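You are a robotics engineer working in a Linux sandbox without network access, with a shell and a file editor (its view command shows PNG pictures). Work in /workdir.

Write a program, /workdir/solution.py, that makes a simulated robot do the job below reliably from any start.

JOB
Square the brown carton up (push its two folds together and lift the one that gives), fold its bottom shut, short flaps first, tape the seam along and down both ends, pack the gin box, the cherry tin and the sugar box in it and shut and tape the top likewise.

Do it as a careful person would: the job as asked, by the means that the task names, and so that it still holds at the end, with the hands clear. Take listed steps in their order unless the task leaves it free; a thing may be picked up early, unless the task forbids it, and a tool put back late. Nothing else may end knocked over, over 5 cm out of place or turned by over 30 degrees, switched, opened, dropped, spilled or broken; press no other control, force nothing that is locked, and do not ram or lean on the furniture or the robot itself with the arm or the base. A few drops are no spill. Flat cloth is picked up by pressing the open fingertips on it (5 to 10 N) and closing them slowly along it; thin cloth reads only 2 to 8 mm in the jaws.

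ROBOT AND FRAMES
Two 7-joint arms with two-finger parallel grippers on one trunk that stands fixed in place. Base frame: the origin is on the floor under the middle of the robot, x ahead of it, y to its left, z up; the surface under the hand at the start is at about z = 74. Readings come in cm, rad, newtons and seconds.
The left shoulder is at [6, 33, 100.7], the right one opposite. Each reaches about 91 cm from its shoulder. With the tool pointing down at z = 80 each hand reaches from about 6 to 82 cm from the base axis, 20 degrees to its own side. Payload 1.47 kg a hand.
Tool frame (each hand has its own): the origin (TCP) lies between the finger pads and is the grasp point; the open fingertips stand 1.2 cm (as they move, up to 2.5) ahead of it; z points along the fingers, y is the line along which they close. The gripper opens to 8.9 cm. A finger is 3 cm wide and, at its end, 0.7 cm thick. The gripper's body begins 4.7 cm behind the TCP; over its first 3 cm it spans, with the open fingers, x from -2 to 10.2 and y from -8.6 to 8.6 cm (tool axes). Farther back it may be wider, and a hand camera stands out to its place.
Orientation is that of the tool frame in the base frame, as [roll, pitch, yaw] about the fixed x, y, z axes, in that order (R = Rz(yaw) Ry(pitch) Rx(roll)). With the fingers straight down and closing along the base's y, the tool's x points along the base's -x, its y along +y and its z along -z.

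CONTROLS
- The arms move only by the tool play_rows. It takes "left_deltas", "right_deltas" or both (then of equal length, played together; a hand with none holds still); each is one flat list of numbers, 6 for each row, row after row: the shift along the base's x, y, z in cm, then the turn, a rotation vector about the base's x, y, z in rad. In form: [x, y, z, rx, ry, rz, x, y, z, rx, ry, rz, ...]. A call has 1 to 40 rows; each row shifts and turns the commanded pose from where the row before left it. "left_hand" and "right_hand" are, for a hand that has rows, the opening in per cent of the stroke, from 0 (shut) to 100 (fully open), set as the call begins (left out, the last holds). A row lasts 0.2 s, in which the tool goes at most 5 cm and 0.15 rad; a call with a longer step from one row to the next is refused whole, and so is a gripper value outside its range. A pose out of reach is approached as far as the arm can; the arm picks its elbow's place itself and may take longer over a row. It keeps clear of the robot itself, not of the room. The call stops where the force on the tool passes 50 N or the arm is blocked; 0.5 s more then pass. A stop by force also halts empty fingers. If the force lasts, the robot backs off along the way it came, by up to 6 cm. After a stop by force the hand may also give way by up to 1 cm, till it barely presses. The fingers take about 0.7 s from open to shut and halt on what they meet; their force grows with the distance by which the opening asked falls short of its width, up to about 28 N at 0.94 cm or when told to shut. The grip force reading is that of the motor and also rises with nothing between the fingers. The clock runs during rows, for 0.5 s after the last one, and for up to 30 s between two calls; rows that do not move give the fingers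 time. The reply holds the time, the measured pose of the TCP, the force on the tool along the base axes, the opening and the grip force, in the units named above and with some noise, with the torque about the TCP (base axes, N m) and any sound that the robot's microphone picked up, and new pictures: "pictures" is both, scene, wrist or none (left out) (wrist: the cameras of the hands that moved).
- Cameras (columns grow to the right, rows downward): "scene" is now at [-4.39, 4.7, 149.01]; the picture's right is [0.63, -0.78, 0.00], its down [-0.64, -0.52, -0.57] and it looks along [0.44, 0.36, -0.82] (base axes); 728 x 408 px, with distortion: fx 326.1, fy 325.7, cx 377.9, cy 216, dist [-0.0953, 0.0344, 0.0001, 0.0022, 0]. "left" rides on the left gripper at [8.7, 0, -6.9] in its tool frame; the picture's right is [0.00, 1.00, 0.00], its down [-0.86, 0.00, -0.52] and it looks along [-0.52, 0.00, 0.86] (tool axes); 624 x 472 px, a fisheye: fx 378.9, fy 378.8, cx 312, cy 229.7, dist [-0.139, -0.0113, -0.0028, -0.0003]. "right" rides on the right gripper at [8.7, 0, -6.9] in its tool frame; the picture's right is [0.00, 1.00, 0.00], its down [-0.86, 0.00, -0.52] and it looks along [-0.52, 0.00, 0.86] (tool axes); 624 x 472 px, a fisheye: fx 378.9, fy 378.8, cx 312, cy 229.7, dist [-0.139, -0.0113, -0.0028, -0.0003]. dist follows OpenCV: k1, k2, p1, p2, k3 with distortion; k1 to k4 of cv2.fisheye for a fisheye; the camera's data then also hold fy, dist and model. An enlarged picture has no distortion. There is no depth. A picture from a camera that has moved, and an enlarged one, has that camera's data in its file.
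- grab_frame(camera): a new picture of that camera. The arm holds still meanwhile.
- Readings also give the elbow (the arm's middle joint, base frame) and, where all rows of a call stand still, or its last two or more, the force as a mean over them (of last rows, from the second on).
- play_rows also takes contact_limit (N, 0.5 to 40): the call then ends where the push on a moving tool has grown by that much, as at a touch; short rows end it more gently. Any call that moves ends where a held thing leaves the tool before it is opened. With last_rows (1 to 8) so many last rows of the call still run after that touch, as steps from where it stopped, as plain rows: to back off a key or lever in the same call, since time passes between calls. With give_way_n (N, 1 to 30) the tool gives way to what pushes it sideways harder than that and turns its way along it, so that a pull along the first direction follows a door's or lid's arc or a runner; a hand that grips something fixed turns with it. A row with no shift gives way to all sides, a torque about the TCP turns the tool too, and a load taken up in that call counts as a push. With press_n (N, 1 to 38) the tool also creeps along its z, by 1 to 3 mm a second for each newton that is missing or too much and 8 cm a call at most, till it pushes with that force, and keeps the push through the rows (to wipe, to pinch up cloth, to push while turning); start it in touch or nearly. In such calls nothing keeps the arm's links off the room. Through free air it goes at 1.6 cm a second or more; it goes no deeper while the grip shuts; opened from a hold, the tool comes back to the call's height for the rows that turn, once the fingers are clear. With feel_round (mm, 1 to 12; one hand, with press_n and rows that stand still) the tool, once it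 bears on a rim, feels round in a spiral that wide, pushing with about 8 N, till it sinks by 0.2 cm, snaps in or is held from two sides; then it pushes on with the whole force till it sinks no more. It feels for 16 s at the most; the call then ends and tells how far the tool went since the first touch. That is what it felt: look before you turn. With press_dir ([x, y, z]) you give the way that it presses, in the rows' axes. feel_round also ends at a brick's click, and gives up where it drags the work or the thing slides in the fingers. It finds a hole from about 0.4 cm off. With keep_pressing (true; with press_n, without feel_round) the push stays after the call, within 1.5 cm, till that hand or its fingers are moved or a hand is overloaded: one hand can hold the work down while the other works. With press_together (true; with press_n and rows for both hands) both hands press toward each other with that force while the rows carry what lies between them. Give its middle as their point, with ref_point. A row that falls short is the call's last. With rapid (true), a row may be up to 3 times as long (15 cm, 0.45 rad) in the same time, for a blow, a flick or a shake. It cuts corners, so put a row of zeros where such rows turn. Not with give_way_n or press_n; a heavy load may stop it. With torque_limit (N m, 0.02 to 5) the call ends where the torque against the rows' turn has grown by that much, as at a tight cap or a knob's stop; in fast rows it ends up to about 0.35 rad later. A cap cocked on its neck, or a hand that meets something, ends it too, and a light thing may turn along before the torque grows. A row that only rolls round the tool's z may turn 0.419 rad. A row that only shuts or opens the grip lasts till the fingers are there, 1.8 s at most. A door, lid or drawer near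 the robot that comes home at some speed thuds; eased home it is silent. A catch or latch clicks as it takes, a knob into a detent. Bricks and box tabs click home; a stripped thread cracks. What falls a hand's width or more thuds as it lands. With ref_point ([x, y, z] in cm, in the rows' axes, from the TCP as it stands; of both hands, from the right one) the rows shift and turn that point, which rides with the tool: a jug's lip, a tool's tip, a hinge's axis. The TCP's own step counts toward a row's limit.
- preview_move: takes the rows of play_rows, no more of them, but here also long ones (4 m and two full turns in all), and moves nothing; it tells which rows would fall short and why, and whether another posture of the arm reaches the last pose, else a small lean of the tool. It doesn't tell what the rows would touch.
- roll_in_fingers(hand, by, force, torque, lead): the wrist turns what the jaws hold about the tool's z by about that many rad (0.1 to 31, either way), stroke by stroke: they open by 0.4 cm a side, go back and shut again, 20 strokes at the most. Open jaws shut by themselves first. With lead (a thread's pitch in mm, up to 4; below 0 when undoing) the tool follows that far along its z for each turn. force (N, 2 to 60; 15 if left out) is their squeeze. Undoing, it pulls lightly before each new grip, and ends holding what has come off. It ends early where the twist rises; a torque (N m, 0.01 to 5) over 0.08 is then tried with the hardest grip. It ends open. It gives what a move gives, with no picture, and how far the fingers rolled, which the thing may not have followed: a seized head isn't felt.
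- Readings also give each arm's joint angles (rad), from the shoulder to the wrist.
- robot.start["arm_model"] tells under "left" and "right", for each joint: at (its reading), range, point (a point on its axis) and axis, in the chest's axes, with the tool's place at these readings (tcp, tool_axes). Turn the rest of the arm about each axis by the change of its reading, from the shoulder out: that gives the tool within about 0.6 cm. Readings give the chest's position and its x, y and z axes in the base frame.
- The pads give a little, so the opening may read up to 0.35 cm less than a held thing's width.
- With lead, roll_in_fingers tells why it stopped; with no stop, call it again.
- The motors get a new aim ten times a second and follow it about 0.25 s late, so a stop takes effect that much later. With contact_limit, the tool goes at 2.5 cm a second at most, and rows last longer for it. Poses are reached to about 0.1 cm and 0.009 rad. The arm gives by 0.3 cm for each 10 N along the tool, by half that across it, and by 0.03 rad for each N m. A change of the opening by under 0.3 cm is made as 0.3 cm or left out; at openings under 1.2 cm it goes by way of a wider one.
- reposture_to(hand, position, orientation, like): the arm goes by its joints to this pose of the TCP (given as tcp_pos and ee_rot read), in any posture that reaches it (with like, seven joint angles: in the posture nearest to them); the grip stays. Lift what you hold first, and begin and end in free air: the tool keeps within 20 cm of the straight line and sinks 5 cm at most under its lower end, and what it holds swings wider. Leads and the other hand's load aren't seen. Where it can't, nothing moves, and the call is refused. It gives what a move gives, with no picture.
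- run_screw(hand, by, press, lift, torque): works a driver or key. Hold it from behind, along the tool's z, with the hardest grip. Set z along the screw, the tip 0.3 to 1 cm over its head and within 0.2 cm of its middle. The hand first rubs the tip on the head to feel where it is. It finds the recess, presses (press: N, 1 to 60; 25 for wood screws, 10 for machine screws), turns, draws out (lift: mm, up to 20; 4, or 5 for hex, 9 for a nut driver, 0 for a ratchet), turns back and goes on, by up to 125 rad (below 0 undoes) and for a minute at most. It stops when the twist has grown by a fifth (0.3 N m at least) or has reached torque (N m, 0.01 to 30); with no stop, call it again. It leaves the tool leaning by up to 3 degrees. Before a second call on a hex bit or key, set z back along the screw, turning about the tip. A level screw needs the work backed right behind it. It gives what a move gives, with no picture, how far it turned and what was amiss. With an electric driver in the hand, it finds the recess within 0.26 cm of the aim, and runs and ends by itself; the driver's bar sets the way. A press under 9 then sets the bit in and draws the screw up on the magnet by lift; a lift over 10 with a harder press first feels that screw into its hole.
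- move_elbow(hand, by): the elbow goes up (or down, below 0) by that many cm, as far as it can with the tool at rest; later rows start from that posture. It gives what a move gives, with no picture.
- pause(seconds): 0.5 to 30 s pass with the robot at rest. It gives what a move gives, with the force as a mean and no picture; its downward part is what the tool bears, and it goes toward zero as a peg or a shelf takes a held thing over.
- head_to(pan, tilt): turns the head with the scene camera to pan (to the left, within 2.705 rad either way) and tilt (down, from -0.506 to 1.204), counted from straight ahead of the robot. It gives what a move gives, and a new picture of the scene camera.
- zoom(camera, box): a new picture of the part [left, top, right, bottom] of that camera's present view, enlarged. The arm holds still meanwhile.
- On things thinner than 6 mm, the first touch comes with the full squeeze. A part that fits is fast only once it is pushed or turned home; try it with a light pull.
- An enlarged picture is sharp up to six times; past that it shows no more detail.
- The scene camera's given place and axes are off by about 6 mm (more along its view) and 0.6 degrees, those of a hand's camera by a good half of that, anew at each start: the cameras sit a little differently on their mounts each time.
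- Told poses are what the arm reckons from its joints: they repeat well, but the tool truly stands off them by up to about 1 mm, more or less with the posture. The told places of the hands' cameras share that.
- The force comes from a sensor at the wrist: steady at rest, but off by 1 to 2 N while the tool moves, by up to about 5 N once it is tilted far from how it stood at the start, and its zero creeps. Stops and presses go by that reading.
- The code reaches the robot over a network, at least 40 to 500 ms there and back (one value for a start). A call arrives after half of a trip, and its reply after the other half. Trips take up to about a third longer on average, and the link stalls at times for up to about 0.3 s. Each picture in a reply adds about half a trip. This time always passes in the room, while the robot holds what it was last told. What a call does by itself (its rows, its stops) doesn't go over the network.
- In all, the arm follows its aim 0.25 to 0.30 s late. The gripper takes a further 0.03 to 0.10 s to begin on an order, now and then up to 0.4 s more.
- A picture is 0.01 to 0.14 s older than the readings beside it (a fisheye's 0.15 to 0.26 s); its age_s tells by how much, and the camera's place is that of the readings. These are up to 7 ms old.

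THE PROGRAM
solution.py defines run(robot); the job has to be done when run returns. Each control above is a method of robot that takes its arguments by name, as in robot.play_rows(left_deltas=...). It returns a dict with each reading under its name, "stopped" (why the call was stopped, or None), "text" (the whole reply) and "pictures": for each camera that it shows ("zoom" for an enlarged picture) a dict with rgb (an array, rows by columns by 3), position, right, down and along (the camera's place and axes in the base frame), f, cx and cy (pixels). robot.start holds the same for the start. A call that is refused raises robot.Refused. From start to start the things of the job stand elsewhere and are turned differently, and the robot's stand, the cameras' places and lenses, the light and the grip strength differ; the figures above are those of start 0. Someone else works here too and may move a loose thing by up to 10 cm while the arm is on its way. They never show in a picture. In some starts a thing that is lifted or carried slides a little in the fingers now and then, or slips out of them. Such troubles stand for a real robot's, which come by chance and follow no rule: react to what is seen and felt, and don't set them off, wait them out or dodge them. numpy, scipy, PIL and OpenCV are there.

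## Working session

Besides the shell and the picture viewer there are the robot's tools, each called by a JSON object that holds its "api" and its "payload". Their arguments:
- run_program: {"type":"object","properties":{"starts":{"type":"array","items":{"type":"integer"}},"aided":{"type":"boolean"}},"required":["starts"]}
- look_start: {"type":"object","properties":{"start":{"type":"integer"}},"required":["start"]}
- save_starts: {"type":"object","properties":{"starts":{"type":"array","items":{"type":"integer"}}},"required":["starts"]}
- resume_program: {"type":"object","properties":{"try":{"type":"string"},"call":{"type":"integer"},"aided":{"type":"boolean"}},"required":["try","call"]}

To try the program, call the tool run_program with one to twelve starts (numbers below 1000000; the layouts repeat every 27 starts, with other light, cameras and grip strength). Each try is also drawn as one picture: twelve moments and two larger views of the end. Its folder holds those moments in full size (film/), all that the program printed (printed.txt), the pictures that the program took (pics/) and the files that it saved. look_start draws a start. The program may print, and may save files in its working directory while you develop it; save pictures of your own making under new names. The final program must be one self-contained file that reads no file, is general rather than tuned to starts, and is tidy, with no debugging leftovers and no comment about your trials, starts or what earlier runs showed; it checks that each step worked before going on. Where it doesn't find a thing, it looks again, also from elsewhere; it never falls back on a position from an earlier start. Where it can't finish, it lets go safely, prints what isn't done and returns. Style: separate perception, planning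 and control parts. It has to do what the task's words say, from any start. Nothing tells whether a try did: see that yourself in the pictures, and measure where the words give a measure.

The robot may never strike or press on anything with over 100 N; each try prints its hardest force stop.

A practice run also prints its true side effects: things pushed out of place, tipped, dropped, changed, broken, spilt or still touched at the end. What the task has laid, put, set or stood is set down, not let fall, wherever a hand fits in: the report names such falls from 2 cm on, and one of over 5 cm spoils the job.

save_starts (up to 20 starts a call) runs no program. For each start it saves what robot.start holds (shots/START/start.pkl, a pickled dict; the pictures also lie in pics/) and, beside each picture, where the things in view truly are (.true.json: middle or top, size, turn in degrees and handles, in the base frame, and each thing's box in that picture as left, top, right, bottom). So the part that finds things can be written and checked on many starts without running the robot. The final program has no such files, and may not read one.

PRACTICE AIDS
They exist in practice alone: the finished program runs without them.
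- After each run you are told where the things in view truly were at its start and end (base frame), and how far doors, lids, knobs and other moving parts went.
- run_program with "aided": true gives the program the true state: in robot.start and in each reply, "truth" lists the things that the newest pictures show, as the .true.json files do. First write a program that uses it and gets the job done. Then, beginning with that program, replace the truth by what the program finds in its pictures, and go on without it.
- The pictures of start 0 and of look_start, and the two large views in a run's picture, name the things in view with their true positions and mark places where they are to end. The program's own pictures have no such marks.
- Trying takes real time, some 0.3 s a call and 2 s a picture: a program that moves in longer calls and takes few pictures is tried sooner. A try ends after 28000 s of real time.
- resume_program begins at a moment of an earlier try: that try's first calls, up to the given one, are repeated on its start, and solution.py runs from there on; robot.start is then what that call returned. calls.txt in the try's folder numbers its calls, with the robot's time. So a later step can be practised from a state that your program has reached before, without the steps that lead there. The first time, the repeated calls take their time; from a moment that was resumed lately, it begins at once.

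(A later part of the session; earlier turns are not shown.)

```bash
cd /workdir && sed -n 1131,1690p solution.py
```

```text
    """The right hand pinches the tape gun's handle from above and lifts it. The gun pivots between the fingers
    till it hangs nose down, with its right side toward the camera."""
    place, camera_side = gun.world(PINCH), gun.along * stance.axes[2, 2]
    pose = backed((place, frame(pointing(gun, 'right', 0, pitch), camera_side)), PIVOT)
    stages = dict(over=[shifted(pose, Z * 20)], near=[shifted(pose, Z * 9)], down=[pose],
                  up=[shifted(pose, Z * 12), hoisted(place, camera_side)])
    return {name: dict(right=way) for name, way in stages.items()}


def plan_lay_out(target, hang=0.0, sunk=0.0):
    """The right hand stands the hanging tape gun on its nose, slanted forward, and lays it down about that.
    With the fingers straight down, the nose hangs forward by the angle hang.
    The hand may have sunk further than planned before the nose met the table."""
    nose, first = target.world(X * (PINCH[0] + NOSE)), max(hang - 6, 2)

    def pose(slant, height=0.0):
        pitch = np.interp(slant, (first + 20, 70), (max(15 - hang, 24), np.interp(target.x, (42, 56), (12, 30))))
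        height -= np.interp(cos(slant), (cos(80), cos(first)), (0, sunk))
        place = nose + (Z * cos(slant) - target.along * sin(slant)) * NOSE + Z * height
        return backed((place, frame(pointing(target, 'right', 0, pitch), target.along)), PIVOT)
    stages = dict(over=[hoisted(target.world(X * 8), target.along)], near=[pose(first, 7), pose(first, 3)],
                  stand=[pose(first, -13)], lay=[pose(slant) for slant in np.linspace(first, 80, 11)[1:]],
                  down=[pose(84)], up=[pose(84, 12)])
    return {name: dict(right=way) for name, way in stages.items()}


SLANTS = [(lean, pitch) for lean in (8, 25, 40) for pitch in (0, 20, 35)]    # for pushing the gun about


def at_gun_head(gun, slant, height, shift):
    """The pose that has the right hand's fingertips at that height, shifted from the middle of the tape gun's head."""
    return stand(gun.world((ROLL[0], 0, height)) + shift, frame(pointing(Spot(0, 0, 0), 'right', *slant), -Y))


def plan_topple(gun, side, slant):
    """The right hand sweeps the tape gun, which stands on edge, over to that side."""
    pose, start = partial(at_gun_head, gun, slant), gun.across * side * -6.5
    stages = dict(over=[pose(24, start + X * min(0, 55 - gun.x))], down=[pose(18, start), pose(8.5, start)],
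                  sweep=[pose(8.5, gun.across * side * 5)])
    return {name: dict(right=poses) for name, poses in stages.items()}


def topple_sides(stance, gun, home, obstacles):
    """The sides to which the tape gun has room to fall; first that on which it would lie right side up."""
    better = -stance.axes[1, 2]
    landings = {side: gun.world([(ROLL[0], 8 * side, 0)]) for side in (better, -better)}
    return [side for side, place in landings.items() if clearance(place, obstacles) > 4 and place[0, 1] > home.y - 11]


def plan_shove(gun, way, slant):
    """The right hand presses on the tape gun's head, however high that is, and slides it along the way."""
    pose, shares = partial(at_gun_head, gun, slant), np.linspace(0, 1, 2 + int(np.linalg.norm(way) / 2))[1:]
    stages = dict(over=[pose(22, X * min(0, 55 - gun.x))], near=[pose(17, 0)], down=[pose(4, 0)],
                  slide=[pose(5.5, way * share) for share in shares])
    return {name: dict(right=poses) for name, poses in stages.items()}


def shove_way(gun, home, room, obstacles):
    """A way that takes the tape gun clear of the obstacles and toward the free side of its own place, within reach."""
    line = gun.world([PINCH, ROLL * X, PINCH + X * NOSE])
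    target, free_now = home.world((ROLL[0], 4, 0)) - X * max(0, home.x - 50), clearance(line, obstacles)

    def worth(way):
        ends, scrape = line + way, clearance(line + way / 2, obstacles) - min(free_now, 3)
        outside = min(ends[:, 1].min() - home.y + 11, ends[1:, 0].min() - room.front - 3, 72 - ends[:2, 0].max(), 0)
        return min(clearance(ends, obstacles), 9) + 2 * min(scrape, outside) - 0.3 * np.linalg.norm(ends[1] - target)
    return max((heading(angle) * length for angle in range(0, 360, 20) for length in range(4, 21, 4)), key=worth)


# Ways for the gun to leave the carton: how far it goes back over the seam before it turns aside, and at what lean.
EXITS = (12, 50), (25, 50), (0, 62), (0, 39)


def plan_tape(shape, spot, way_out=EXITS[0]):
    """The right hand carries the tape gun over the carton, from beside it and back to there."""
    track, (back, lean) = seam_track(shape, spot), way_out
    first, last = track['far_wall'][0], track['cut'][2]
    beside = first.point - first.normal * 3 - spot.across * 15 + Z * 12
    slanted = gun_pose(beside, track['near_wall'][0].axes)
    over_seam = gun_pose(last.point + spot.along * (back - 3.6) + Z * 11.5, gun_axes(spot, lean))
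    main_marks = track['start'][0], *track['seam'][::3], track['near_wall'][-1], last
    stages = dict(slanted=[slanted], upright=[gun_pose(beside, first.axes)],
                  above=[first.hovering(2, Z * 8)], enter=[first.hovering(1.5, Z * 4), first.hovering(1.0)],
                  tape=[mark.hovering(0) for mark in main_marks],
                  leave=[last.hovering(2.5), last.hovering(2.5, Z * 11), over_seam, slanted])
    return {name: dict(right=way) for name, way in stages.items()}


def best_way(arm, pose, now, ways, then, room):
    """That one of the ways which leaves the arm room, and a plain posture, for going on along the way then."""
    def worth(way):
        margin, last = arm.follow(now[None], [pose] + way + then, room)
        return min(margin[0], 3) - 4 * max(abs(last[0, 2]), 0.6)
    return max(ways, key=worth)


def hand_at_gun(gun):
    return Bulk(Spot(*gun.world((-3, 0, 0))[:2], gun.yaw), (12, 6.5), 30)


def tape_targets(room, things):
    """Places for taping, the likeliest first: far from the robot the seam has to point at the right shoulder's side."""
    obstacles = bulks(things) + [hand_at_gun(things[GUN])]
    x = max(room.front + 11.5, min(50, room.back - 20))
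    y, yaw = np.interp(x, (42, 54, 62), (10, 4, -4)), (51 - x) * 1.2
    targets = [Spot(x, y + dy, yaw + swing) for dy in (0, -3, 3, -6, 6, 9, 12) for swing in (0, -8, 8)]
    return [t for t in targets if clearance(t.world(footprint(LONG, SHORT)), obstacles) > 3] or targets


def footprint(along, across):
    return np.array([(x, y, 0.5) for x in np.linspace(-along, along, 14) for y in np.linspace(-across, across, 21)])


def flat_target(spot, room, obstacles):
    """Where the flat carton has to lie for the hands to have room at its folds."""
    rim = footprint(13.1, FOLD)
    origin = Spot(0, 0, 0)
    down = plan_square(FLAT, origin, 0)['down']
    hands = origin.local(np.vstack([hand_points(down['left'][0], 0), hand_points(down['right'][0], 0)]))
    room_now = min(clearance(spot.world(rim), obstacles), 1.0)
    best_x = max(room.front + 8, min(48, room.back - 18))

    def worth(target):
        way = min(clearance(spot.toward(target, share).world(rim), obstacles) for share in (0.25, 0.5, 0.75, 1))
        return (min(clearance(target.world(hands), obstacles), 2) + 5 * min(way - room_now, 0)
                - 0.1 * max(abs(target.x - best_x) - 3, 0) - 0.03 * max(abs(target.yaw) - 8, 0)
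                - 0.01 * target.distance(spot) - 0.2 * (target is not spot))

    return max([spot] + [Spot(x, spot.y + dy, spot.yaw * share) for x in np.linspace(spot.x, best_x, 4)
                         for dy in range(-8, 9) for share in (1, 0.6, 0.3, 0)], key=worth)


# How each good is held: how far off its middle, and how far the hand leans toward its camera.
HOLDS = {'gin box': (-1.4, 0), 'cherry tin': (0, 22), 'sugar box': (1.5, 0)}
# Their places on the carton's floor (along, across, bearing of the camera), in the order of packing.
# The hand fits between the carton's walls only aslant, which sets this pattern.
SLOTS = {'gin box': (-0.9, 0.7, 228), 'cherry tin': (-7.75, 2.25, -36), 'sugar box': (6.6, -2.6, 135)}
MIRRORS = (-1, 1), (-1, -1), (1, 1), (1, -1)    # the ways round in which it can lie
# The openings that each thing may read in the fingers (a good also on its side), and how far down it may reach.
GRIPS = {GUN: (1.9, 2.5), **{name: (height - 0.5, width + 0.5) for name, (_, width, height) in GOODS.items()}}
REACHES = {None: 3, GUN: 20, **dict.fromkeys(GOODS, 5)}
FLOOR, CARRY = 0.72, 23.5    # heights over the table: the carton's floor, and the foot of a good on its way in


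def hold_pose(name, spot, height=0.0):
    """The left hand round a good, with its camera toward the spot's x."""
    offset, lean = HOLDS[name]
    tool = frame(-Z * cos(lean) - spot.along * sin(lean), spot.along)
    return touch(spot.world((offset, 0, 1.6 + sin(lean) + height)) + tool[:, 2] * 0.7, tool, GOODS[name][1])


def grasps(name, spot, obstacles, needed):
    """The ways round in which the open hand has the needed room at a good, the handiest first."""
    length, width, _ = GOODS[name]
    yaws = range(-150, 180, 20) if length == width else (spot.yaw, spot.yaw + 180)
    spots = [Spot(spot.x, spot.y, wrap(yaw)) for yaw in sorted(yaws, key=lambda yaw: abs(wrap(yaw + 60)))]
    return [s for s in spots if clearance(hand_points(hold_pose(name, s), width + 1.5), obstacles) > needed]


def plan_pick(name, grasp):
    high = hold_pose(name, Spot(min(grasp.x, 60), grasp.y - 2, grasp.yaw), CARRY)
    return dict(over=dict(left=[high, hold_pose(name, grasp, 9)]), near=dict(left=[hold_pose(name, grasp, 4.2)]),
                down=dict(left=[hold_pose(name, grasp)]), up=dict(left=[hold_pose(name, grasp, 9), high]))


def slot(name, spot, mirror):
    along, across, camera = SLOTS[name]
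    flip = np.array([*mirror, 0])
    return Spot(*spot.world(flip * (along, across, 0))[:2], spot.yaw + bearing(flip * heading(camera)))


def plan_place(name, spot, mirror):
    """A good goes in a little nearer to the middle than its place, and moves over just above the other goods."""
    place = slot(name, spot, mirror)
    entry = Spot(*(place.foot - spot.along * 0.12 * spot.local(place.foot)[0])[:2], place.yaw)

    def stage(*stops):
        return dict(left=[hold_pose(name, at, height) for at, height in stops])
    return dict(over=stage((entry, CARRY)), near=stage((entry, 19.5)),
                down=stage((entry, 7), (place, 5.2), (place, FLOOR - 0.1)), up=stage((place, CARRY)))


def plan_drag(name, spot, target, lean, pitch):
    """The left hand, with its slim side toward the window, presses on a good and slides it to the target."""
    tool = frame(pointing(Spot(0, 0, 0), 'right', lean, pitch), -Y)
    corner = -np.sign(tool[2, :2]) * (1.45, 0.5)

    def pose(share, height):
        return touch(spot.toward(target, share).foot + Z * (GOODS[name][2] + height), tool, x=corner[0], y=corner[1])
    shares = np.linspace(0, 1, 2 + int(spot.distance(target) / 6))[1:]
    return dict(over=dict(left=[shifted(pose(0, 20), X * min(0, 64 - spot.x) - Y * 3), backed(pose(0, 3), 6)]),
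                near=dict(left=[pose(0, 3)]), down=dict(left=[pose(0, 0.4)]),
                slide=dict(left=[pose(share, 0) for share in shares]), up=dict(left=[pose(1, 8), pose(1, 20)]))


def drag_targets(name, spot, room, obstacles):
    """The places in easy reach to which a good can slide in a straight line, the nearest first."""
    length, width, _ = GOODS[name]
    rim = drum(width / 2, 0, Z) if length == width else footprint(length / 2, width / 2)
    needed = min(clearance(spot.world(rim), obstacles) - 0.1, 0.8)
    targets = [Spot(x, y, spot.yaw)
               for x in np.arange(room.front + 6, 75, 2.0) for y in room.left - np.arange(10, 30, 2.0)]
    for target in sorted(targets, key=spot.distance):
        way = np.vstack([spot.toward(target, share).world(rim) for share in np.linspace(0.1, 1, 10)])
        if spot.distance(target) > 3 and clearance(way, obstacles) > needed:
            hand = hand_points(plan_drag(name, spot, target, 14, 16)['slide']['left'][-1], 0)
            if clearance(hand, obstacles) > 0.5:
                yield target


def clear_target(x, y, half, obstacles):
    """The place nearest to (x, y), along y, where the carton leaves the hands room beside it."""
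    targets = [Spot(x, y + dy, 0) for dy in (0, 3, -3, 6, -6, 9, -9)]
    return max(targets, key=lambda target: min(clearance(target.world(footprint(*half)), obstacles), 5))


def folding_target(room, obstacles):
    return clear_target(max(room.front + 9, 46), room.left - 46, (SHORT, LONG), obstacles)


def packing_target(room, obstacles):
    return clear_target(max(room.front + 10, min(46, room.back - 21)), room.left - 42, (LONG, SHORT), obstacles)


# ================================================================ control

class Hands:
    """Moves the two hands and keeps track of the poses that they are told to hold."""

    def __init__(self, robot):
        self.robot, self.reply = robot, robot.start
        self.arms = {hand: Arm(robot.start, hand) for hand in HANDS}
        self.aim = {hand: self.pose(hand) for hand in HANDS}
        self.room = Room(front=20.0, left=max(45.0, self.pose('left')[0][1] + 10.5), leaflet=Spot(62, 15, 0))
        self.held, self.shut, self.sounds = dict.fromkeys(HANDS), dict.fromkeys(HANDS, False), ''

    def pose(self, hand):
        return (np.array(self.reply[hand + '_tcp_pos'], float),
                Rotation.from_euler('xyz', self.reply[hand + '_ee_rot']).as_matrix())

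    def force(self, hand):
        return np.array(self.reply[hand + '_wrist_force'], float)

    def torque(self, hand):
        return np.array(self.reply[hand + '_ft_torque'], float)

    def forces(self):
        return {hand: self.force(hand) for hand in HANDS}

    def squeeze(self, across, zero):
        """The lesser of the forces with which the two hands push toward each other."""
        return min((self.force(hand) - zero[hand]) @ across * SIDES[hand] for hand in HANDS)

    def width(self, hand):
        return self.reply[hand + '_gripper_width']

    def joints(self, hand):
        return np.array(self.reply[hand + '_joint angles'], float)

    def balls(self, hands=HANDS, wider=1.0):
        """Balls that hold the arms as they stand."""
        groups = [group for hand in hands for group in self.arms[hand].balls(self.joints(hand)[None])]
        centres, radii = zip(*groups)
        return Balls(np.concatenate(centres, 1)[0], np.hstack(radii) + wider)

    def note(self, hand, name, load=LIGHT_LOAD):
        """Notes what the hand holds from now on."""
        self.held[hand], self.arms[hand].load = name, load

    def load(self, hand):
        return self.arms[hand].load

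    def fits(self, hand, name, slack=0.0):
        least, most = GRIPS[name]
        return least - slack < self.width(hand) < most + slack

    def holds(self, hand):
        """The name of what the hand holds, unless that has slipped out."""
        if self.held[hand] and not self.fits(hand, self.held[hand], 0.4):
            self.note(hand, None)
        return self.held[hand]

    def heard(self, sound):
        """Whether the sound came since this was last asked."""
        sounds, self.sounds = self.sounds, ''
        return sound in sounds

    def call(self, control, **arguments):
        try:
            self.reply = getattr(self.robot, control)(**arguments)
        except self.robot.Refused as refusal:
            raise Refusal(f'a move was refused: {refusal}')
        self.sounds += ' '.join(line for line in self.reply['text'].split('\n') if 'heard' in line)

    def wait(self, seconds):
        self.call('pause', seconds=seconds)

    def rows(self, ways, step, turn_step):
        """Cuts the ways into rows, as many for one hand as for the other; and gives the leg that each row is in."""
        now, rows, legs = dict(self.aim), {hand: [] for hand in ways}, []
        for leg, poses in enumerate(zip(*ways.values())):
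            deltas = {hand: np.r_[pose[0] - now[hand][0], rotvec(pose[1] @ now[hand][1].T)]
                      for hand, pose in zip(ways, poses)}
            count = max(max(np.linalg.norm(d[:3]) / step, np.linalg.norm(d[3:]) / turn_step) for d in deltas.values())
            count = max(1, int(np.ceil(count - 1e-6)))
            legs += [leg] * count
            for hand, pose in zip(ways, poses):
                rows[hand] += [deltas[hand] / count] * count
                now[hand] = pose
        return rows, legs

    def move(self, ways, step=3.0, turn_step=0.14, rest=0, grip=None, carrying=False, **options):
        """The hands go through their lists of poses in step. False if a touch ended the move."""
        for hand, way in ways.items():
            if self.arms[hand].would_touch(self.joints(hand), [self.aim[hand]] + way, fixtures(self.room)):
                raise Trouble(f'the {hand} arm has no room for its next move')
        rows, legs = self.rows(ways, step, turn_step)
        rows = {hand: np.array(r + [np.zeros(6)] * rest) for hand, r in rows.items()}
        for hand, width in (grip or {}).items():
            options[hand + '_hand'], self.shut[hand] = float(np.clip(width / STROKE * 100, 0, 100)), width == 0
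        for first in range(0, len(legs) + rest, 40):
            part = {hand + '_deltas': r[first:first + 40].ravel().round(5).tolist() for hand, r in rows.items()}
            self.call('play_rows', **part, **options)
            stopped = self.reply['stopped'] or ('out of reach' if 'commanded pose' in self.reply['text'] else None)
            if not stopped:
                continue
            self.aim = {hand: self.pose(hand) for hand in HANDS}
            if 'as much as was asked' in stopped:
                return False
            parted = re.search(r'row (\d+) \((\w+) hand\): the held thing left', stopped)
            if not parted or carrying or self.held[parted[2]]:
                raise Trouble(f'a move did not get to its end: {stopped}')
            # The fingers have only parted from card that they were pressing on.
            leg = legs[min(first + int(parted[1]), len(legs)) - 1]
            return self.move({hand: way[leg:] for hand, way in ways.items()}, step, turn_step, rest, **options)
        if any(gap(self.pose(hand), way[-1])[0] > 3.5 for hand, way in ways.items()):
            self.aim = {hand: self.pose(hand) for hand in HANDS}
            raise Trouble('a move has ended short')
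        self.aim.update({hand: way[-1] for hand, way in ways.items()})
        return True

    def ease(self, ways, limit=8, slack=0.5, **options):
        """Goes slowly, and no further than to something that is in the way; that may lie slack from the end."""
        if not self.move(ways, contact_limit=limit, **options):
            if max(gap(self.aim[hand], way[-1])[0] for hand, way in ways.items()) > slack:
                raise Trouble('something is in the way of a hand')

    def grip(self, hand, width):
        """Opens or shuts the fingers where they are; gives the opening that they reach."""
        self.move({hand: [self.aim[hand]]}, grip={hand: width}, rest=4)
        return self.width(hand)

    def take(self, hand, name, load=LIGHT_LOAD):
        """Shuts the fingers on the named thing; opens them again if it is not between them."""
        opening = self.width(hand)
        self.note(hand, name, load)
        self.grip(hand, 0)
        if not self.fits(hand, name):
            self.release(hand, opening)
            raise Trouble(f'the {name} is not between the fingers')

    def release(self, hand, width):
        self.grip(hand, width)
        self.note(hand, None)

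    def press(self, hands, way, force, reach, zero=None):
        """Steps along the way till each hand pushes with the force; gives how far each went."""
        zero, gone = zero or self.forces(), dict.fromkeys(hands, 0.0)
        while True:
            missing = {hand: force + (self.force(hand) - zero[hand]) @ way for hand in hands}
            steps = {hand: min(lack / 28, 0.3) if lack > 1.5 else 0.0 for hand, lack in missing.items()}
            if not any(steps.values()):
                return gone
            gone = {hand: gone[hand] + steps[hand] for hand in hands}
            if max(gone.values()) > reach:
                raise Trouble('there was nothing to press on')
            self.move({hand: [shifted(self.aim[hand], way * steps[hand])] for hand in hands})

    def drag(self, ways, force):
        """Presses down with the force and goes along the level ways."""
        zero = self.forces()
        for poses in zip(*ways.values()):
            self.press(ways, -Z, force, 2.0, zero)
            self.move({hand: [(at_height(place, self.aim[hand][0][2]), tool)]
                       for hand, (place, tool) in zip(ways, poses)}, step=1.2)

    def margin(self, ways):
        """The least free room (cm) that the arms have on the ways, each in its best posture."""
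        return min(self.arms[hand].best_posture(way, self.room)[0] for hand, way in ways.items())

    def in_reach(self, hand, way):
        """Whether the robot says that the arm, as it stands, gets along the way in straight lines."""
        rows = self.rows({hand: way}, np.inf, np.inf)[0][hand]
        return 'every row is in reach' in self.robot.preview_move(**{hand + '_deltas': np.ravel(rows).tolist()})['text']

    def can_follow(self, hand, way):
        """Whether the arm, as it stands, can follow the way with room to spare."""
        margin = self.arms[hand].follow(self.joints(hand)[None], [self.aim[hand]] + way, self.room)[0][0]
        return margin > -0.5 and self.in_reach(hand, way)

    def reposture(self, hand, pose, **options):
        self.call('reposture_to', hand=hand, position=pose[0].tolist(),
                  orientation=Rotation.from_matrix(pose[1]).as_euler('xyz').tolist(), **options)
        self.aim[hand] = self.pose(hand)
        if self.reply['stopped']:
            raise Trouble(f'a move did not get to its end: {self.reply["stopped"]}')

    def take_posture(self, hand, pose, posture, obstacles):
        """Goes by the joints to the pose, in the posture. If the robot finds no way to that, the hand goes straight
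        to the pose; failing that, in a posture of the robot's choice."""
        arm = self.arms[hand]
        try:
            for station in arm.stations(self.joints(hand), posture):
                self.reposture(hand, arm.pose(station), like=station.tolist())
            self.reposture(hand, pose, like=posture.tolist())
        except Refusal:
            straight = not arm.would_touch(self.joints(hand), [self.aim[hand], pose], fixtures(self.room) + obstacles)
            if straight and self.in_reach(hand, [pose]):
                self.move({hand: [pose]}, turn_step=0.1)
            else:
                self.reposture(hand, pose)

    def swing(self, hand, way, obstacles):
        """Goes by the joints to the way's first pose, in a posture from which the whole way can be followed."""
        obstacles = obstacles + [self.balls([other for other in HANDS if other != hand], -2)]
        route = plan_route(self.arms[hand], self.aim[hand], self.joints(hand), way, self.room, obstacles, STOPS[hand])
        for swing in route:
            if swing.margin < -3:
                raise Trouble(f'the {hand} arm has no posture for its next move')
            if gap(swing.start, self.aim[hand])[0] > 0.3:
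                self.move({hand: [swing.start]}, step=4)
            self.take_posture(hand, swing.end, swing.posture, obstacles)
        if gap(self.aim[hand], way[0])[0] > 0.3:
            self.move({hand: way[:1]}, step=4)


class Roller:
    """Rolls the tape gun along marks with their forces, and learns from these how far off the roller is."""

    def __init__(self, hands, weights):
        self.hands, self.error = hands, np.zeros(3)
        self.weights = weights    # (the gun's axes, the force read in free air) for two leans

    def force(self, axes):
        (first, first_force), (last, last_force) = self.weights
        share = (axes[2, 1] - first[2, 1]) / (last[2, 1] - first[2, 1])
        return self.hands.force('right') - first_force - (last_force - first_force) * share

    def run(self, marks, rest=0):
        self.hands.move(dict(right=[mark.pressing(self.error) for mark in marks]), step=0.8, turn_step=0.06, rest=rest)

    def feel(self, marks):
        """Stops at each mark till the roller presses as it should. False if it never did at one of them."""
        return all([any(self.adjust(mark) for _ in range(8)) for mark in marks])

    def adjust(self, mark):
        self.run([mark], rest=3)
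        force = self.force(mark.axes)
        lack = mark.force - force @ mark.normal
        on_edge = abs(force @ np.cross(mark.normal, mark.axes[:, 2])) > 3
        off = 0.4 if on_edge else -0.7 * lack * (mark.normal @ gun_give(mark.axes) @ mark.normal)
        self.error = np.clip(self.error + mark.normal * off, -1.8, 1.8)
        return not on_edge and -0.4 * mark.force < lack < 0.15 * mark.force

    def climb(self, marks):
        """Goes up round an edge; there the direction of the force tells how high the roller is."""
        for mark in marks:
            for _ in range(4):
                self.run([mark], rest=3)
                force = self.force(mark.axes)
                too_high = ROLLER_RADIUS * (unit(force) - mark.normal)[2] if np.linalg.norm(force) > 2.5 else 0.4
                self.error[2] -= 0.7 * too_high
                if abs(too_high) < 0.25:
                    break

# ================================================================ the job

TRIES = 10   # for each step


class Job:
    """The steps of the job. Each can be begun anew after a Trouble."""

    def __init__(self, robot):
        self.hands, self.eyes = Hands(robot), Eyes(robot)
        self.shape, self.spot = FLAT, None    # the carton
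        self.seen_clearly = None              # its spot as last seen with the arms out of the way
        self.things = {}                      # where the goods and the tape gun lie, or were taken from
        self.seen_twice = None                # the spot of one of them that a second search has borne out
        self.packed, self.mirror = [], None   # the goods in the carton, and which way round their pattern lies
        self.gun_home = None                  # where the tape gun has to go back to
        self.gun_misses = 0                   # how often in a row the hand has failed to take hold of it

    @property
    def room(self):
        return self.hands.room

    # ---- getting about

    def obstacles(self):
        """What an arm has to stay out of when it swings: the low things on the table, and the carton."""
        out = [Bulk(Spot(self.room.front + 45, 0, 0), (50, 200), 6)]
        if self.spot is not None:
            size = np.abs(self.shape.points).max(0)
            out.append(Bulk(self.spot, size[:2], size[2]))
        return out

    def swing(self, hand, way):
        self.hands.swing(hand, way, self.obstacles())

    def park(self, *hands):
        for hand in hands or HANDS:
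            if gap(self.hands.aim[hand], PARK[hand])[0] > 2 and self.hands.holds(hand) != GUN:
                self.swing(hand, [PARK[hand]])

    def choose(self, plan, choices, enough=3):
        """The first choice whose plan leaves the arms enough room, or else the one that leaves most."""
        margins = []
        for choice in choices:
            margins.append(self.hands.margin(ways_of(plan(choice))))
            if margins[-1] > enough:
                break
        return choices[int(np.argmax(margins))]

    def approach(self, plan, choices):
        """Brings the hands to the start of the best plan(choice), for where the carton is then; gives the choice."""
        for _ in range(3):
            choice = self.choose(plan, choices)
            ways = ways_of(plan(choice))
            for hand in HANDS:
                if hand not in ways:
                    self.park(hand)
            for hand, way in ways.items():
                self.swing(hand, way)
            expected = self.spot
            self.find_carton()
            start = {hand: way[:1] for hand, way in ways_of(plan(choice)).items()}
            off = max(gap(self.hands.aim[hand], way[0])[0] for hand, way in start.items())
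            if off < 4 and abs(self.spot.yaw - expected.yaw) < 10:
                if off > 0.6:
                    self.hands.move(start)
                return choice
        raise Trouble('the carton does not stay in its place')

    def withdraw(self):
        """Lets go of the carton and takes the hands clear of it."""
        hands = self.hands
        top = TABLE + max(bulk.top for bulk in self.obstacles())
        for hand in HANDS:
            if not hands.holds(hand) and hands.shut[hand]:
                hands.grip(hand, hands.width(hand) + 2)
        hands.move({hand: [relieved(hands.aim[hand], hands.force(hand))] for hand in HANDS})
        with suppress(Trouble):
            hands.ease({hand: [lifted(hands.aim[hand], top + REACHES[hands.holds(hand)])] for hand in HANDS}, 20)
        self.park()

    def let_go(self):
        """Sets down whatever the hands hold and takes them away."""
        for action in (self.withdraw, self.put_good_back, self.put_gun_back, self.park):
            try:
```

```bash
cd /workdir && sed -n 1691,2080p solution.py
```

```text
                action()
            except Trouble as trouble:
                print(f'While letting go: {trouble}.')

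    # ---- looking

    def look(self, candidates, reach=11, swing=30):
        """How well each (shape, spot) fits, near that spot, to what the head camera sees."""
        points = np.vstack([spot.world(shape.points) for shape, spot in candidates])
        size, middle = np.ptp(points, axis=0), (points.min(0) + points.max(0)) / 2
        view = self.eyes.head(block(size + (2 * reach, 2 * reach, 0), middle))
        return [fit(view, shape, spot, reach, swing, self.hands.balls()) for shape, spot in candidates]

    def look_at_table(self):
        return self.eyes.head(block((66, 100, 6), (self.room.front + 23, self.room.left - 43, TABLE + 3)))

    def find_carton(self):
        """Looks where the carton is. With the arms in the picture, that may only show that it is still there."""
        [match] = self.look([(self.shape, self.spot)])
        doubtful = match.hidden > 0.2 or self.spot is self.seen_clearly
        if doubtful and match.kept > 0.85 and (match.hidden > 0.2 or match.spot.distance(self.spot) < 2):
            return
        if doubtful or match.quality < 0.75:
            self.stand_back()
        else:
            self.spot = match.spot

    def stand_back(self):
        """Takes the hands away, for a clear look at the carton."""
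        self.park()
        for reach, swing, needed in ((11, 30, 0.75), (20, 80, 0.6)):
            [match] = self.look([(self.shape, self.spot)], reach, swing)
            if match.quality > needed:
                self.spot = self.seen_clearly = match.spot
                return
        self.eyes.turn_head()
        raise Trouble('the carton is not to be seen in the shape that it should have')

    def identify(self, candidates):
        """Takes the carton to have that one of the (shape, spot) candidates which explains the picture best."""
        matches = self.look(candidates)
        best = int(np.argmax([match.weight() for match in matches]))
        self.shape, near = candidates[best]
        self.spot = matches[best].spot if matches[best].quality > 0.75 else near

    def confirm(self, after, target):
        """Makes sure that the carton has taken on the shape after, near the target."""
        self.identify([(after, target), (self.shape, self.spot)])
        if self.shape is not after:
            raise Trouble('the carton has stayed as it was')

    def look_round(self):
        """Takes note of things that have been moved."""
        view = self.look_at_table()
        for name, spot in self.things.items():
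            match = fit(view, SHAPES[name], spot, 12, 45)
            if match.quality > 0.8 and match.spot.distance(spot) > 1:
                self.things[name] = match.spot

    def views_for(self, name):
        """Views in which to search for a thing: from the head, then from above the likeliest places."""
        self.park()
        yield self.look_at_table()
        hand = 'right' if name == GUN else 'left'
        for spot in (self.things[name], self.spot):
            self.swing(hand, [look_pose([spot.foot], self.room, -90 * SIDES[hand], self.obstacles())])
            self.hands.grip(hand, STROKE)
            yield self.eyes.wrist(hand)

    def locate(self, name):
        """Searches for a thing that is not where it was; gives the shape in which it is seen."""
        glimpses = []
        for view in self.views_for(name):
            if name == GUN:
                match = find_gun(view, self.room, LYING_FLAT + ON_EDGE)
                glimpses.append(find_roll(view, self.room, self.spot))
            else:
                match = find_good(view, name, self.room, 16)
            if match.quality - match.hidden > 0.55:
                break
        else:
            match = max(glimpses, key=lambda glimpse: glimpse.quality - glimpse.hidden, default=match)
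            if match.quality - match.hidden < 0.7:
                raise Trouble(f'the {name} is not to be seen')
        self.things[name] = match.spot
        return match.shape

    def sight(self, hand, name):
        """Looks at a thing from the hand that hovers over it. True if it still lies about where it was thought to."""
        expected = self.things[name]
        match = fit(self.eyes.wrist(hand), SHAPES[name], expected, 3, 12)
        off, trusted = match.spot.distance(expected), expected is self.seen_twice
        self.seen_twice = None
        if match.quality > (0.7 if name == GUN else 0.3 + 0.1 * off) and match.hidden < 0.3 and off < 3.5:
            self.things[name] = match.spot
            return off < 1.5
        if trusted:
            return True
        shape = self.locate(name)
        if shape is SHAPES[name] and self.things[name].distance(expected) < 0.7:
            self.seen_twice = self.things[name]
        if name == GUN:
            self.set_gun_right(shape)
        return False

    def find_all(self):
        """Finds the table, the flat carton, the goods and the tape gun with the head camera."""
        room = self.hands.room = find_room(self.eyes.head())
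        self.eyes.edges = room.front, room.left
        view = self.look_at_table()
        for name in SHAPES:
            match = find_gun(view, room, LYING_FLAT) if name == GUN else find_good(view, name, room)
            if match.quality < 0.55:
                raise Trouble(f'the {name} is not to be seen')
            self.things[name] = match.spot
        near = search(view, FLAT, (room.front - 8, room.back), (room.left - 80, room.left - 10))
        self.spot = fit(view, FLAT, near, 6, 45).spot
        return [('scene', view, name, middle_of(name, spot)) for name, spot in self.things.items()]

    def survey(self):
        """Finds everything, and sets the cameras right by seeing the same things from several sides."""
        self.park()
        self.eyes.fix = dict.fromkeys(self.eyes.fix, np.zeros(6))
        self.eyes.turn_head()
        sightings, first, depth_errors = self.find_all(), dict(self.things), []
        for hand, names in (('left', GOODS), ('right', [GUN])):
            for camera_side in (90, -90):
                points = [middle_of(name, first[name]) for name in names]
                self.swing(hand, [look_pose(points, self.room, camera_side, self.obstacles())])
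                self.hands.grip(hand, STROKE)
                view = self.eyes.wrist(hand)
                for name in names:
                    match = fit(view, SHAPES[name], first[name], 5, 10)
                    if match.quality > 0.8:
                        sightings.append((hand, view, name, middle_of(name, match.spot)))
                        depth_errors += [depth_error(view, match.spot)] if name == GUN else []
            self.park(hand)
        sightings += self.find_all()
        if any(first[name].distance(spot) > 1 for name, spot in self.things.items()):
            raise Trouble('something was moved while the cameras were being set')
        self.eyes.fix = calibrate(sightings, depth_errors)
        self.find_all()
        self.gun_home = self.things[GUN]

    # ---- making up the carton

    def slide_flat(self):
        """Slides the flat carton to where the hands have room at its folds."""
        hands = self.hands
        for _ in range(2):
            target = flat_target(self.spot, self.room, bulks(self.things))
            if target is self.spot:
                return
            planned_from = self.spot
            pitch = self.approach(lambda pitch: plan_slide(self.spot, target, pitch), (0, 10, 20))
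            if self.spot.distance(planned_from) < 2:
                plan = plan_slide(self.spot, target, pitch)
                hands.move(plan['near'], grip=dict(left=0, right=0))
                hands.ease(plan['down'])
                hands.drag(plan['slide'], 6)
                hands.move(plan['up'])
                self.spot = target
                self.find_carton()
            self.look_round()

    def raise_walls(self, pitch):
        hands, plan = self.hands, plan_square(self.shape, self.spot, pitch)
        hands.move(plan['near'], grip=dict(left=0, right=0))
        hands.ease(plan['down'])
        zero = hands.forces()
        hands.move(plan['push'], step=0.5)
        if hands.squeeze(self.spot.across, zero) < 6 * squeezed(self.shape.angle):
            raise Trouble('the folds are not between the hands')
        hands.move(plan['lift'], step=1.0)
        plan = plan_square(self.shape, self.spot, pitch, hands.press(['right'], -Z, 14, 2.0, zero)['right'])
        hands.move(plan['leave'], step=2.0)
        hands.move(plan['bend'], step=1.0)
        if (hands.force('right') - zero['right'])[2] < 5:
            raise Trouble('the fold has slipped from the finger')
        hands.wait(6)
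        hands.move(plan['back'], step=2)

    def square(self):
        if self.shape is FLAT:
            self.slide_flat()
        planned_from = self.spot
        pitch = self.approach(lambda pitch: plan_square(self.shape, self.spot, pitch), (0, 6, 12, 18))
        if self.spot.distance(planned_from) > 2:
            raise Trouble('the carton was moved')
        try:
            self.raise_walls(pitch)
            self.confirm(Carton(LYING, OPEN, OPEN), squared_spot(self.shape, self.spot))
        except Trouble:
            self.withdraw()
            self.identify([(shape, self.spot) for shape in [FLAT, *map(Sleeve, range(6, 79, 3))]])
            raise

    def tip(self, after, target):
        """Sets the carton down at the target; tipped a quarter turn forward if after, its shape then, is another."""
        hands = self.hands
        angle, pitches = (0, (0, 12, 24)) if after is self.shape else (90, (60, 70, 50, 42, 34, 26, 78, 18))
        pitch = self.approach(lambda pitch: plan_tip(self.shape, self.spot, target, pitch, angle), pitches)
        plan = plan_tip(self.shape, self.spot, target, pitch, angle)
        hands.ease(plan['down'], grip=dict(left=CLAMP, right=CLAMP))
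        zero = hands.forces()
        hands.move(plan['clamp'], step=0.5)
        if hands.squeeze(self.spot.across, zero) < 4:
            raise Trouble('the carton is not between the hands')
        try:
            hands.move(plan['turn'], step=2, turn_step=0.1, carrying=True)
            hands.move(plan['lower'], step=0.5)
            if hands.squeeze(target.across, zero) < 3:
                raise Trouble('it has slipped from between the hands')
            hands.move(plan['release'], step=0.6)
            hands.move(plan['up'])
        except Trouble as trouble:
            print(f'While tipping the carton: {trouble}.')
            self.withdraw()
            self.confirm(after, target)
        else:
            self.shape, self.spot = after, target
            self.find_carton()

    def stand_up(self):
        self.look_round()
        self.tip(Carton(CROSSWISE, OPEN, OPEN), folding_target(self.room, bulks(self.things)))

    def bend_flaps(self, plan_for, dwell, flaps):
        """Both hands bend a pair of flaps at once."""
        hands = self.hands
        plan = plan_for(self.approach(plan_for, (0, 5, 10)))
        hands.ease(plan['down'], grip=dict(left=0, right=0))
        zero = hands.forces()
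        hands.ease(plan['bend'], 25, step=0.9)
        if min(hands.force(hand)[2] - zero[hand][2] for hand in HANDS) < 1.5:
            raise Trouble('a flap was missed')
        hands.wait(dwell)
        hands.move(plan['back'], step=1.5)
        hands.move(plan['up'])
        self.shape = self.shape.with_flaps(flaps)

    def fold_short_flaps(self):
        """Bends them well past level, as far as the goods allow, since they spring back."""
        deepest = 112 if self.packed else 130
        self.bend_flaps(lambda pitch: plan_short_flaps(self.shape, self.spot, pitch, deepest), 4, SHORTS_FOLDED)

    def fold_long_flaps(self):
        self.bend_flaps(lambda pitch: plan_long_flaps(self.shape, self.spot, pitch), 0.5, FOLDED)

    def fold_long_flap(self, hand):
        """Folds one long flap of the full carton; under the first, the other hand holds the short flaps down."""
        hands, first = self.hands, hand == 'right'
        self.stand_back()

        def plan_for(pitch):
            plan = plan_long_flap(self.shape, self.spot, hand, pitch)
            return {**plan, 'pin': ways_of(plan_pin(self.shape, self.spot))} if first else plan
        pitch = self.approach(plan_for, (12, 20, 4))
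        pin = plan_pin(self.shape, self.spot)
        if first:
            hands.move(pin['near'], grip=dict(left=STROKE))
            hands.ease(pin['down'], 15)
        hands.ease(plan_for(pitch)['down'], grip={hand: 0})
        zero = hands.forces()
        plan = plan_long_flap(self.shape, self.spot, hand, pitch, hands.press([hand], -Z, 11, 1.4)[hand] - 0.2)
        hands.ease(plan['bend'], 16, step=0.8)
        if hands.force(hand)[2] - zero[hand][2] < 1.5:
            raise Trouble('a flap was missed')
        hands.wait(2)
        hands.move(plan['back'], step=1.5)
        hands.move(plan['up'])
        if first:
            hands.move(pin['up'])
        self.shape = self.shape.with_flaps(ONE_LONG_FOLDED if first else FOLDED)

    def turn(self, stance, target):
        """Turns the carton a quarter round by a long flap, into the stance."""
        hands = self.hands
        if self.shape.stance is not stance:
            self.shape = Carton(stance, self.shape.flaps, self.shape.other_flaps)
            self.spot = Spot(self.spot.x, self.spot.y, self.spot.yaw - 90)
        pitch = self.approach(lambda pitch: plan_turn(self.shape, self.spot, target, pitch), (0, 12, 24))
        plan = plan_turn(self.shape, self.spot, target, pitch)
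        hands.grip('right', 4)
        hands.ease(plan['down'])
        if not 0.15 < hands.grip('right', 0) < 0.8:
            raise Trouble('the flap is not between the fingers')
        self.spot = self.spot.toward(target, 0.5)
        hands.move(plan['turn'], step=1.5, turn_step=0.1, carrying=True)
        hands.grip('right', 3)
        hands.move(plan['up'])
        self.spot = target
        self.find_carton()
        if self.spot.distance(target) > 3 or abs(self.spot.yaw - target.yaw) > 10:
            raise Trouble('the carton has not turned with the hand')

    def taping_place(self):
        self.look_round()
        shut = Carton(LENGTHWISE, SHUT, self.shape.other_flaps)

        def plan_for(spot):
            return {**plan_tape(shut, spot), 'hold': ways_of(plan_hold(shut, spot, 18))}
        return self.choose(plan_for, tape_targets(self.room, self.things))

    def turn_for_taping(self):
        self.turn(LENGTHWISE, self.taping_place())

    def turn_for_folding(self):
        self.turn(CROSSWISE, folding_target(self.room, bulks(self.things)))

    # ---- taping

    def gun_seat(self):
        """How far off its planned place in the hand the tape gun is seen."""
        place, tool = self.hands.pose('right')
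        axes = tool @ GRASP_AXES.T
        return hub_offset(self.eyes.wrist('right'), place - axes @ GRASP, axes)

    def clear_of_carton(self, poses, opening=5.5):
        return min(clearance(hand_points(pose, opening), self.obstacles()[1:]) for pose in poses) > 0.5

    def can_take_gun(self):
        """Whether the tape gun lies so that the hand can take it up for work."""
        gun, home = self.things[GUN], self.gun_home
        plan = plan_gun(gun, self.room)
        return (abs(wrap(gun.yaw)) < 45 and gun.y > home.y - 7 and self.clear_of_carton(plan['down']['right'])
                and self.hands.margin(ways_of(plan)) > 0)

    def hoist_gun(self, stance):
        """Lifts the tape gun by the end of its handle, so that it hangs from the fingers."""
        hands, plan_for = self.hands, partial(plan_hoist, stance, self.things[GUN])
        pitches = (0, -20, 25, -35) if stance is UPTURNED else (25, 0, -10)    # the camera has to stay high
        pitches = [pitch for pitch in pitches if self.clear_of_carton(ways_of(plan_for(pitch))['right'])]
        plan = plan_for(self.choose(plan_for, pitches or [0]))
        if not pitches or hands.margin(ways_of(plan)) < 0:
            self.gun_misses += 2
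            raise Trouble('there is no getting at the handle of the tape gun')
        self.swing('right', ways_of(plan)['right'])
        hands.grip('right', 5.5)
        self.gun_misses += 1
        hands.ease(plan['near'], 4)
        hands.ease(plan['down'], 4, step=0.4)
        hands.take('right', GUN, HANGING)
        hands.move(plan['up'], step=2, grip=dict(right=LOOSE))
        hands.take('right', GUN, HANGING)
        self.gun_misses = 0

    def lay_gun_out(self):
        """Lays the hanging tape gun down right side up: in its own place, or as much nearer as the hand needs."""
        hands, home = self.hands, self.gun_home
        places = [Spot(x, home.y, home.yaw) for x in np.arange(home.x, self.room.front + 1, -4)] or [home]
        target = self.things[GUN] = self.choose(plan_lay_out, places, enough=1)
        self.swing('right', ways_of(plan_lay_out(target))['right'])
        hands.wait(1)
        hang = np.degrees(np.arcsin(np.clip(hands.torque('right') @ target.across / GUN_MOMENT, -0.7, 0.7)))
        plan = plan_lay_out(target, hang)
        hands.move(plan['near'], step=2.5, turn_step=0.1, rest=3)
        if hands.move(plan['stand'], step=0.25, contact_limit=3):
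            raise Trouble('the tape gun does not reach down to the table')
        plan = plan_lay_out(target, hang, plan['near']['right'][-1][0][2] - 3 - hands.aim['right'][0][2])
        hands.ease(plan['lay'], 30)
        self.set_gun_down(plan['down'])
        hands.move(plan['up'])

    def topple_gun(self, stance):
        """Sweeps the tape gun over if it stands on edge and there is room for that; tells whether it did."""
        hands, gun = self.hands, self.things[GUN]
        sides = topple_sides(stance, gun, self.gun_home, self.obstacles()[1:]) if stance in ON_EDGE else []
        plans = [plan_topple(gun, side, slant) for side in sides for slant in SLANTS]
        plans = [plan for plan in plans if self.clear_of_carton(ways_of(plan)['right'], 0)]
        if not plans:
            return False
        plan = self.choose(lambda plan: plan, plans)
        self.swing('right', ways_of(plan)['right'])
        hands.grip('right', 0)
        hands.ease(plan['down'], 4)
        hands.move(plan['sweep'], contact_limit=6)
        self.withdraw()
        return True

    def shove_gun(self):
        """Slides the tape gun out into the open; it may be leaning on something."""
        hands, gun, home = self.hands, self.things[GUN], self.gun_home
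        if gun.world((ROLL[0], 0, 0))[1] < home.y - 16:
            raise Trouble('the tape gun lies among other things')
        plan_for = partial(plan_shove, gun, shove_way(gun, home, self.room, self.obstacles()[1:]))
        slants = [slant for slant in SLANTS if self.clear_of_carton(plan_for(slant)['down']['right'], 0)]
        plan = plan_for(self.choose(plan_for, slants or SLANTS[-3:]))
        self.swing('right', ways_of(plan)['right'])
        hands.grip('right', 0)
```

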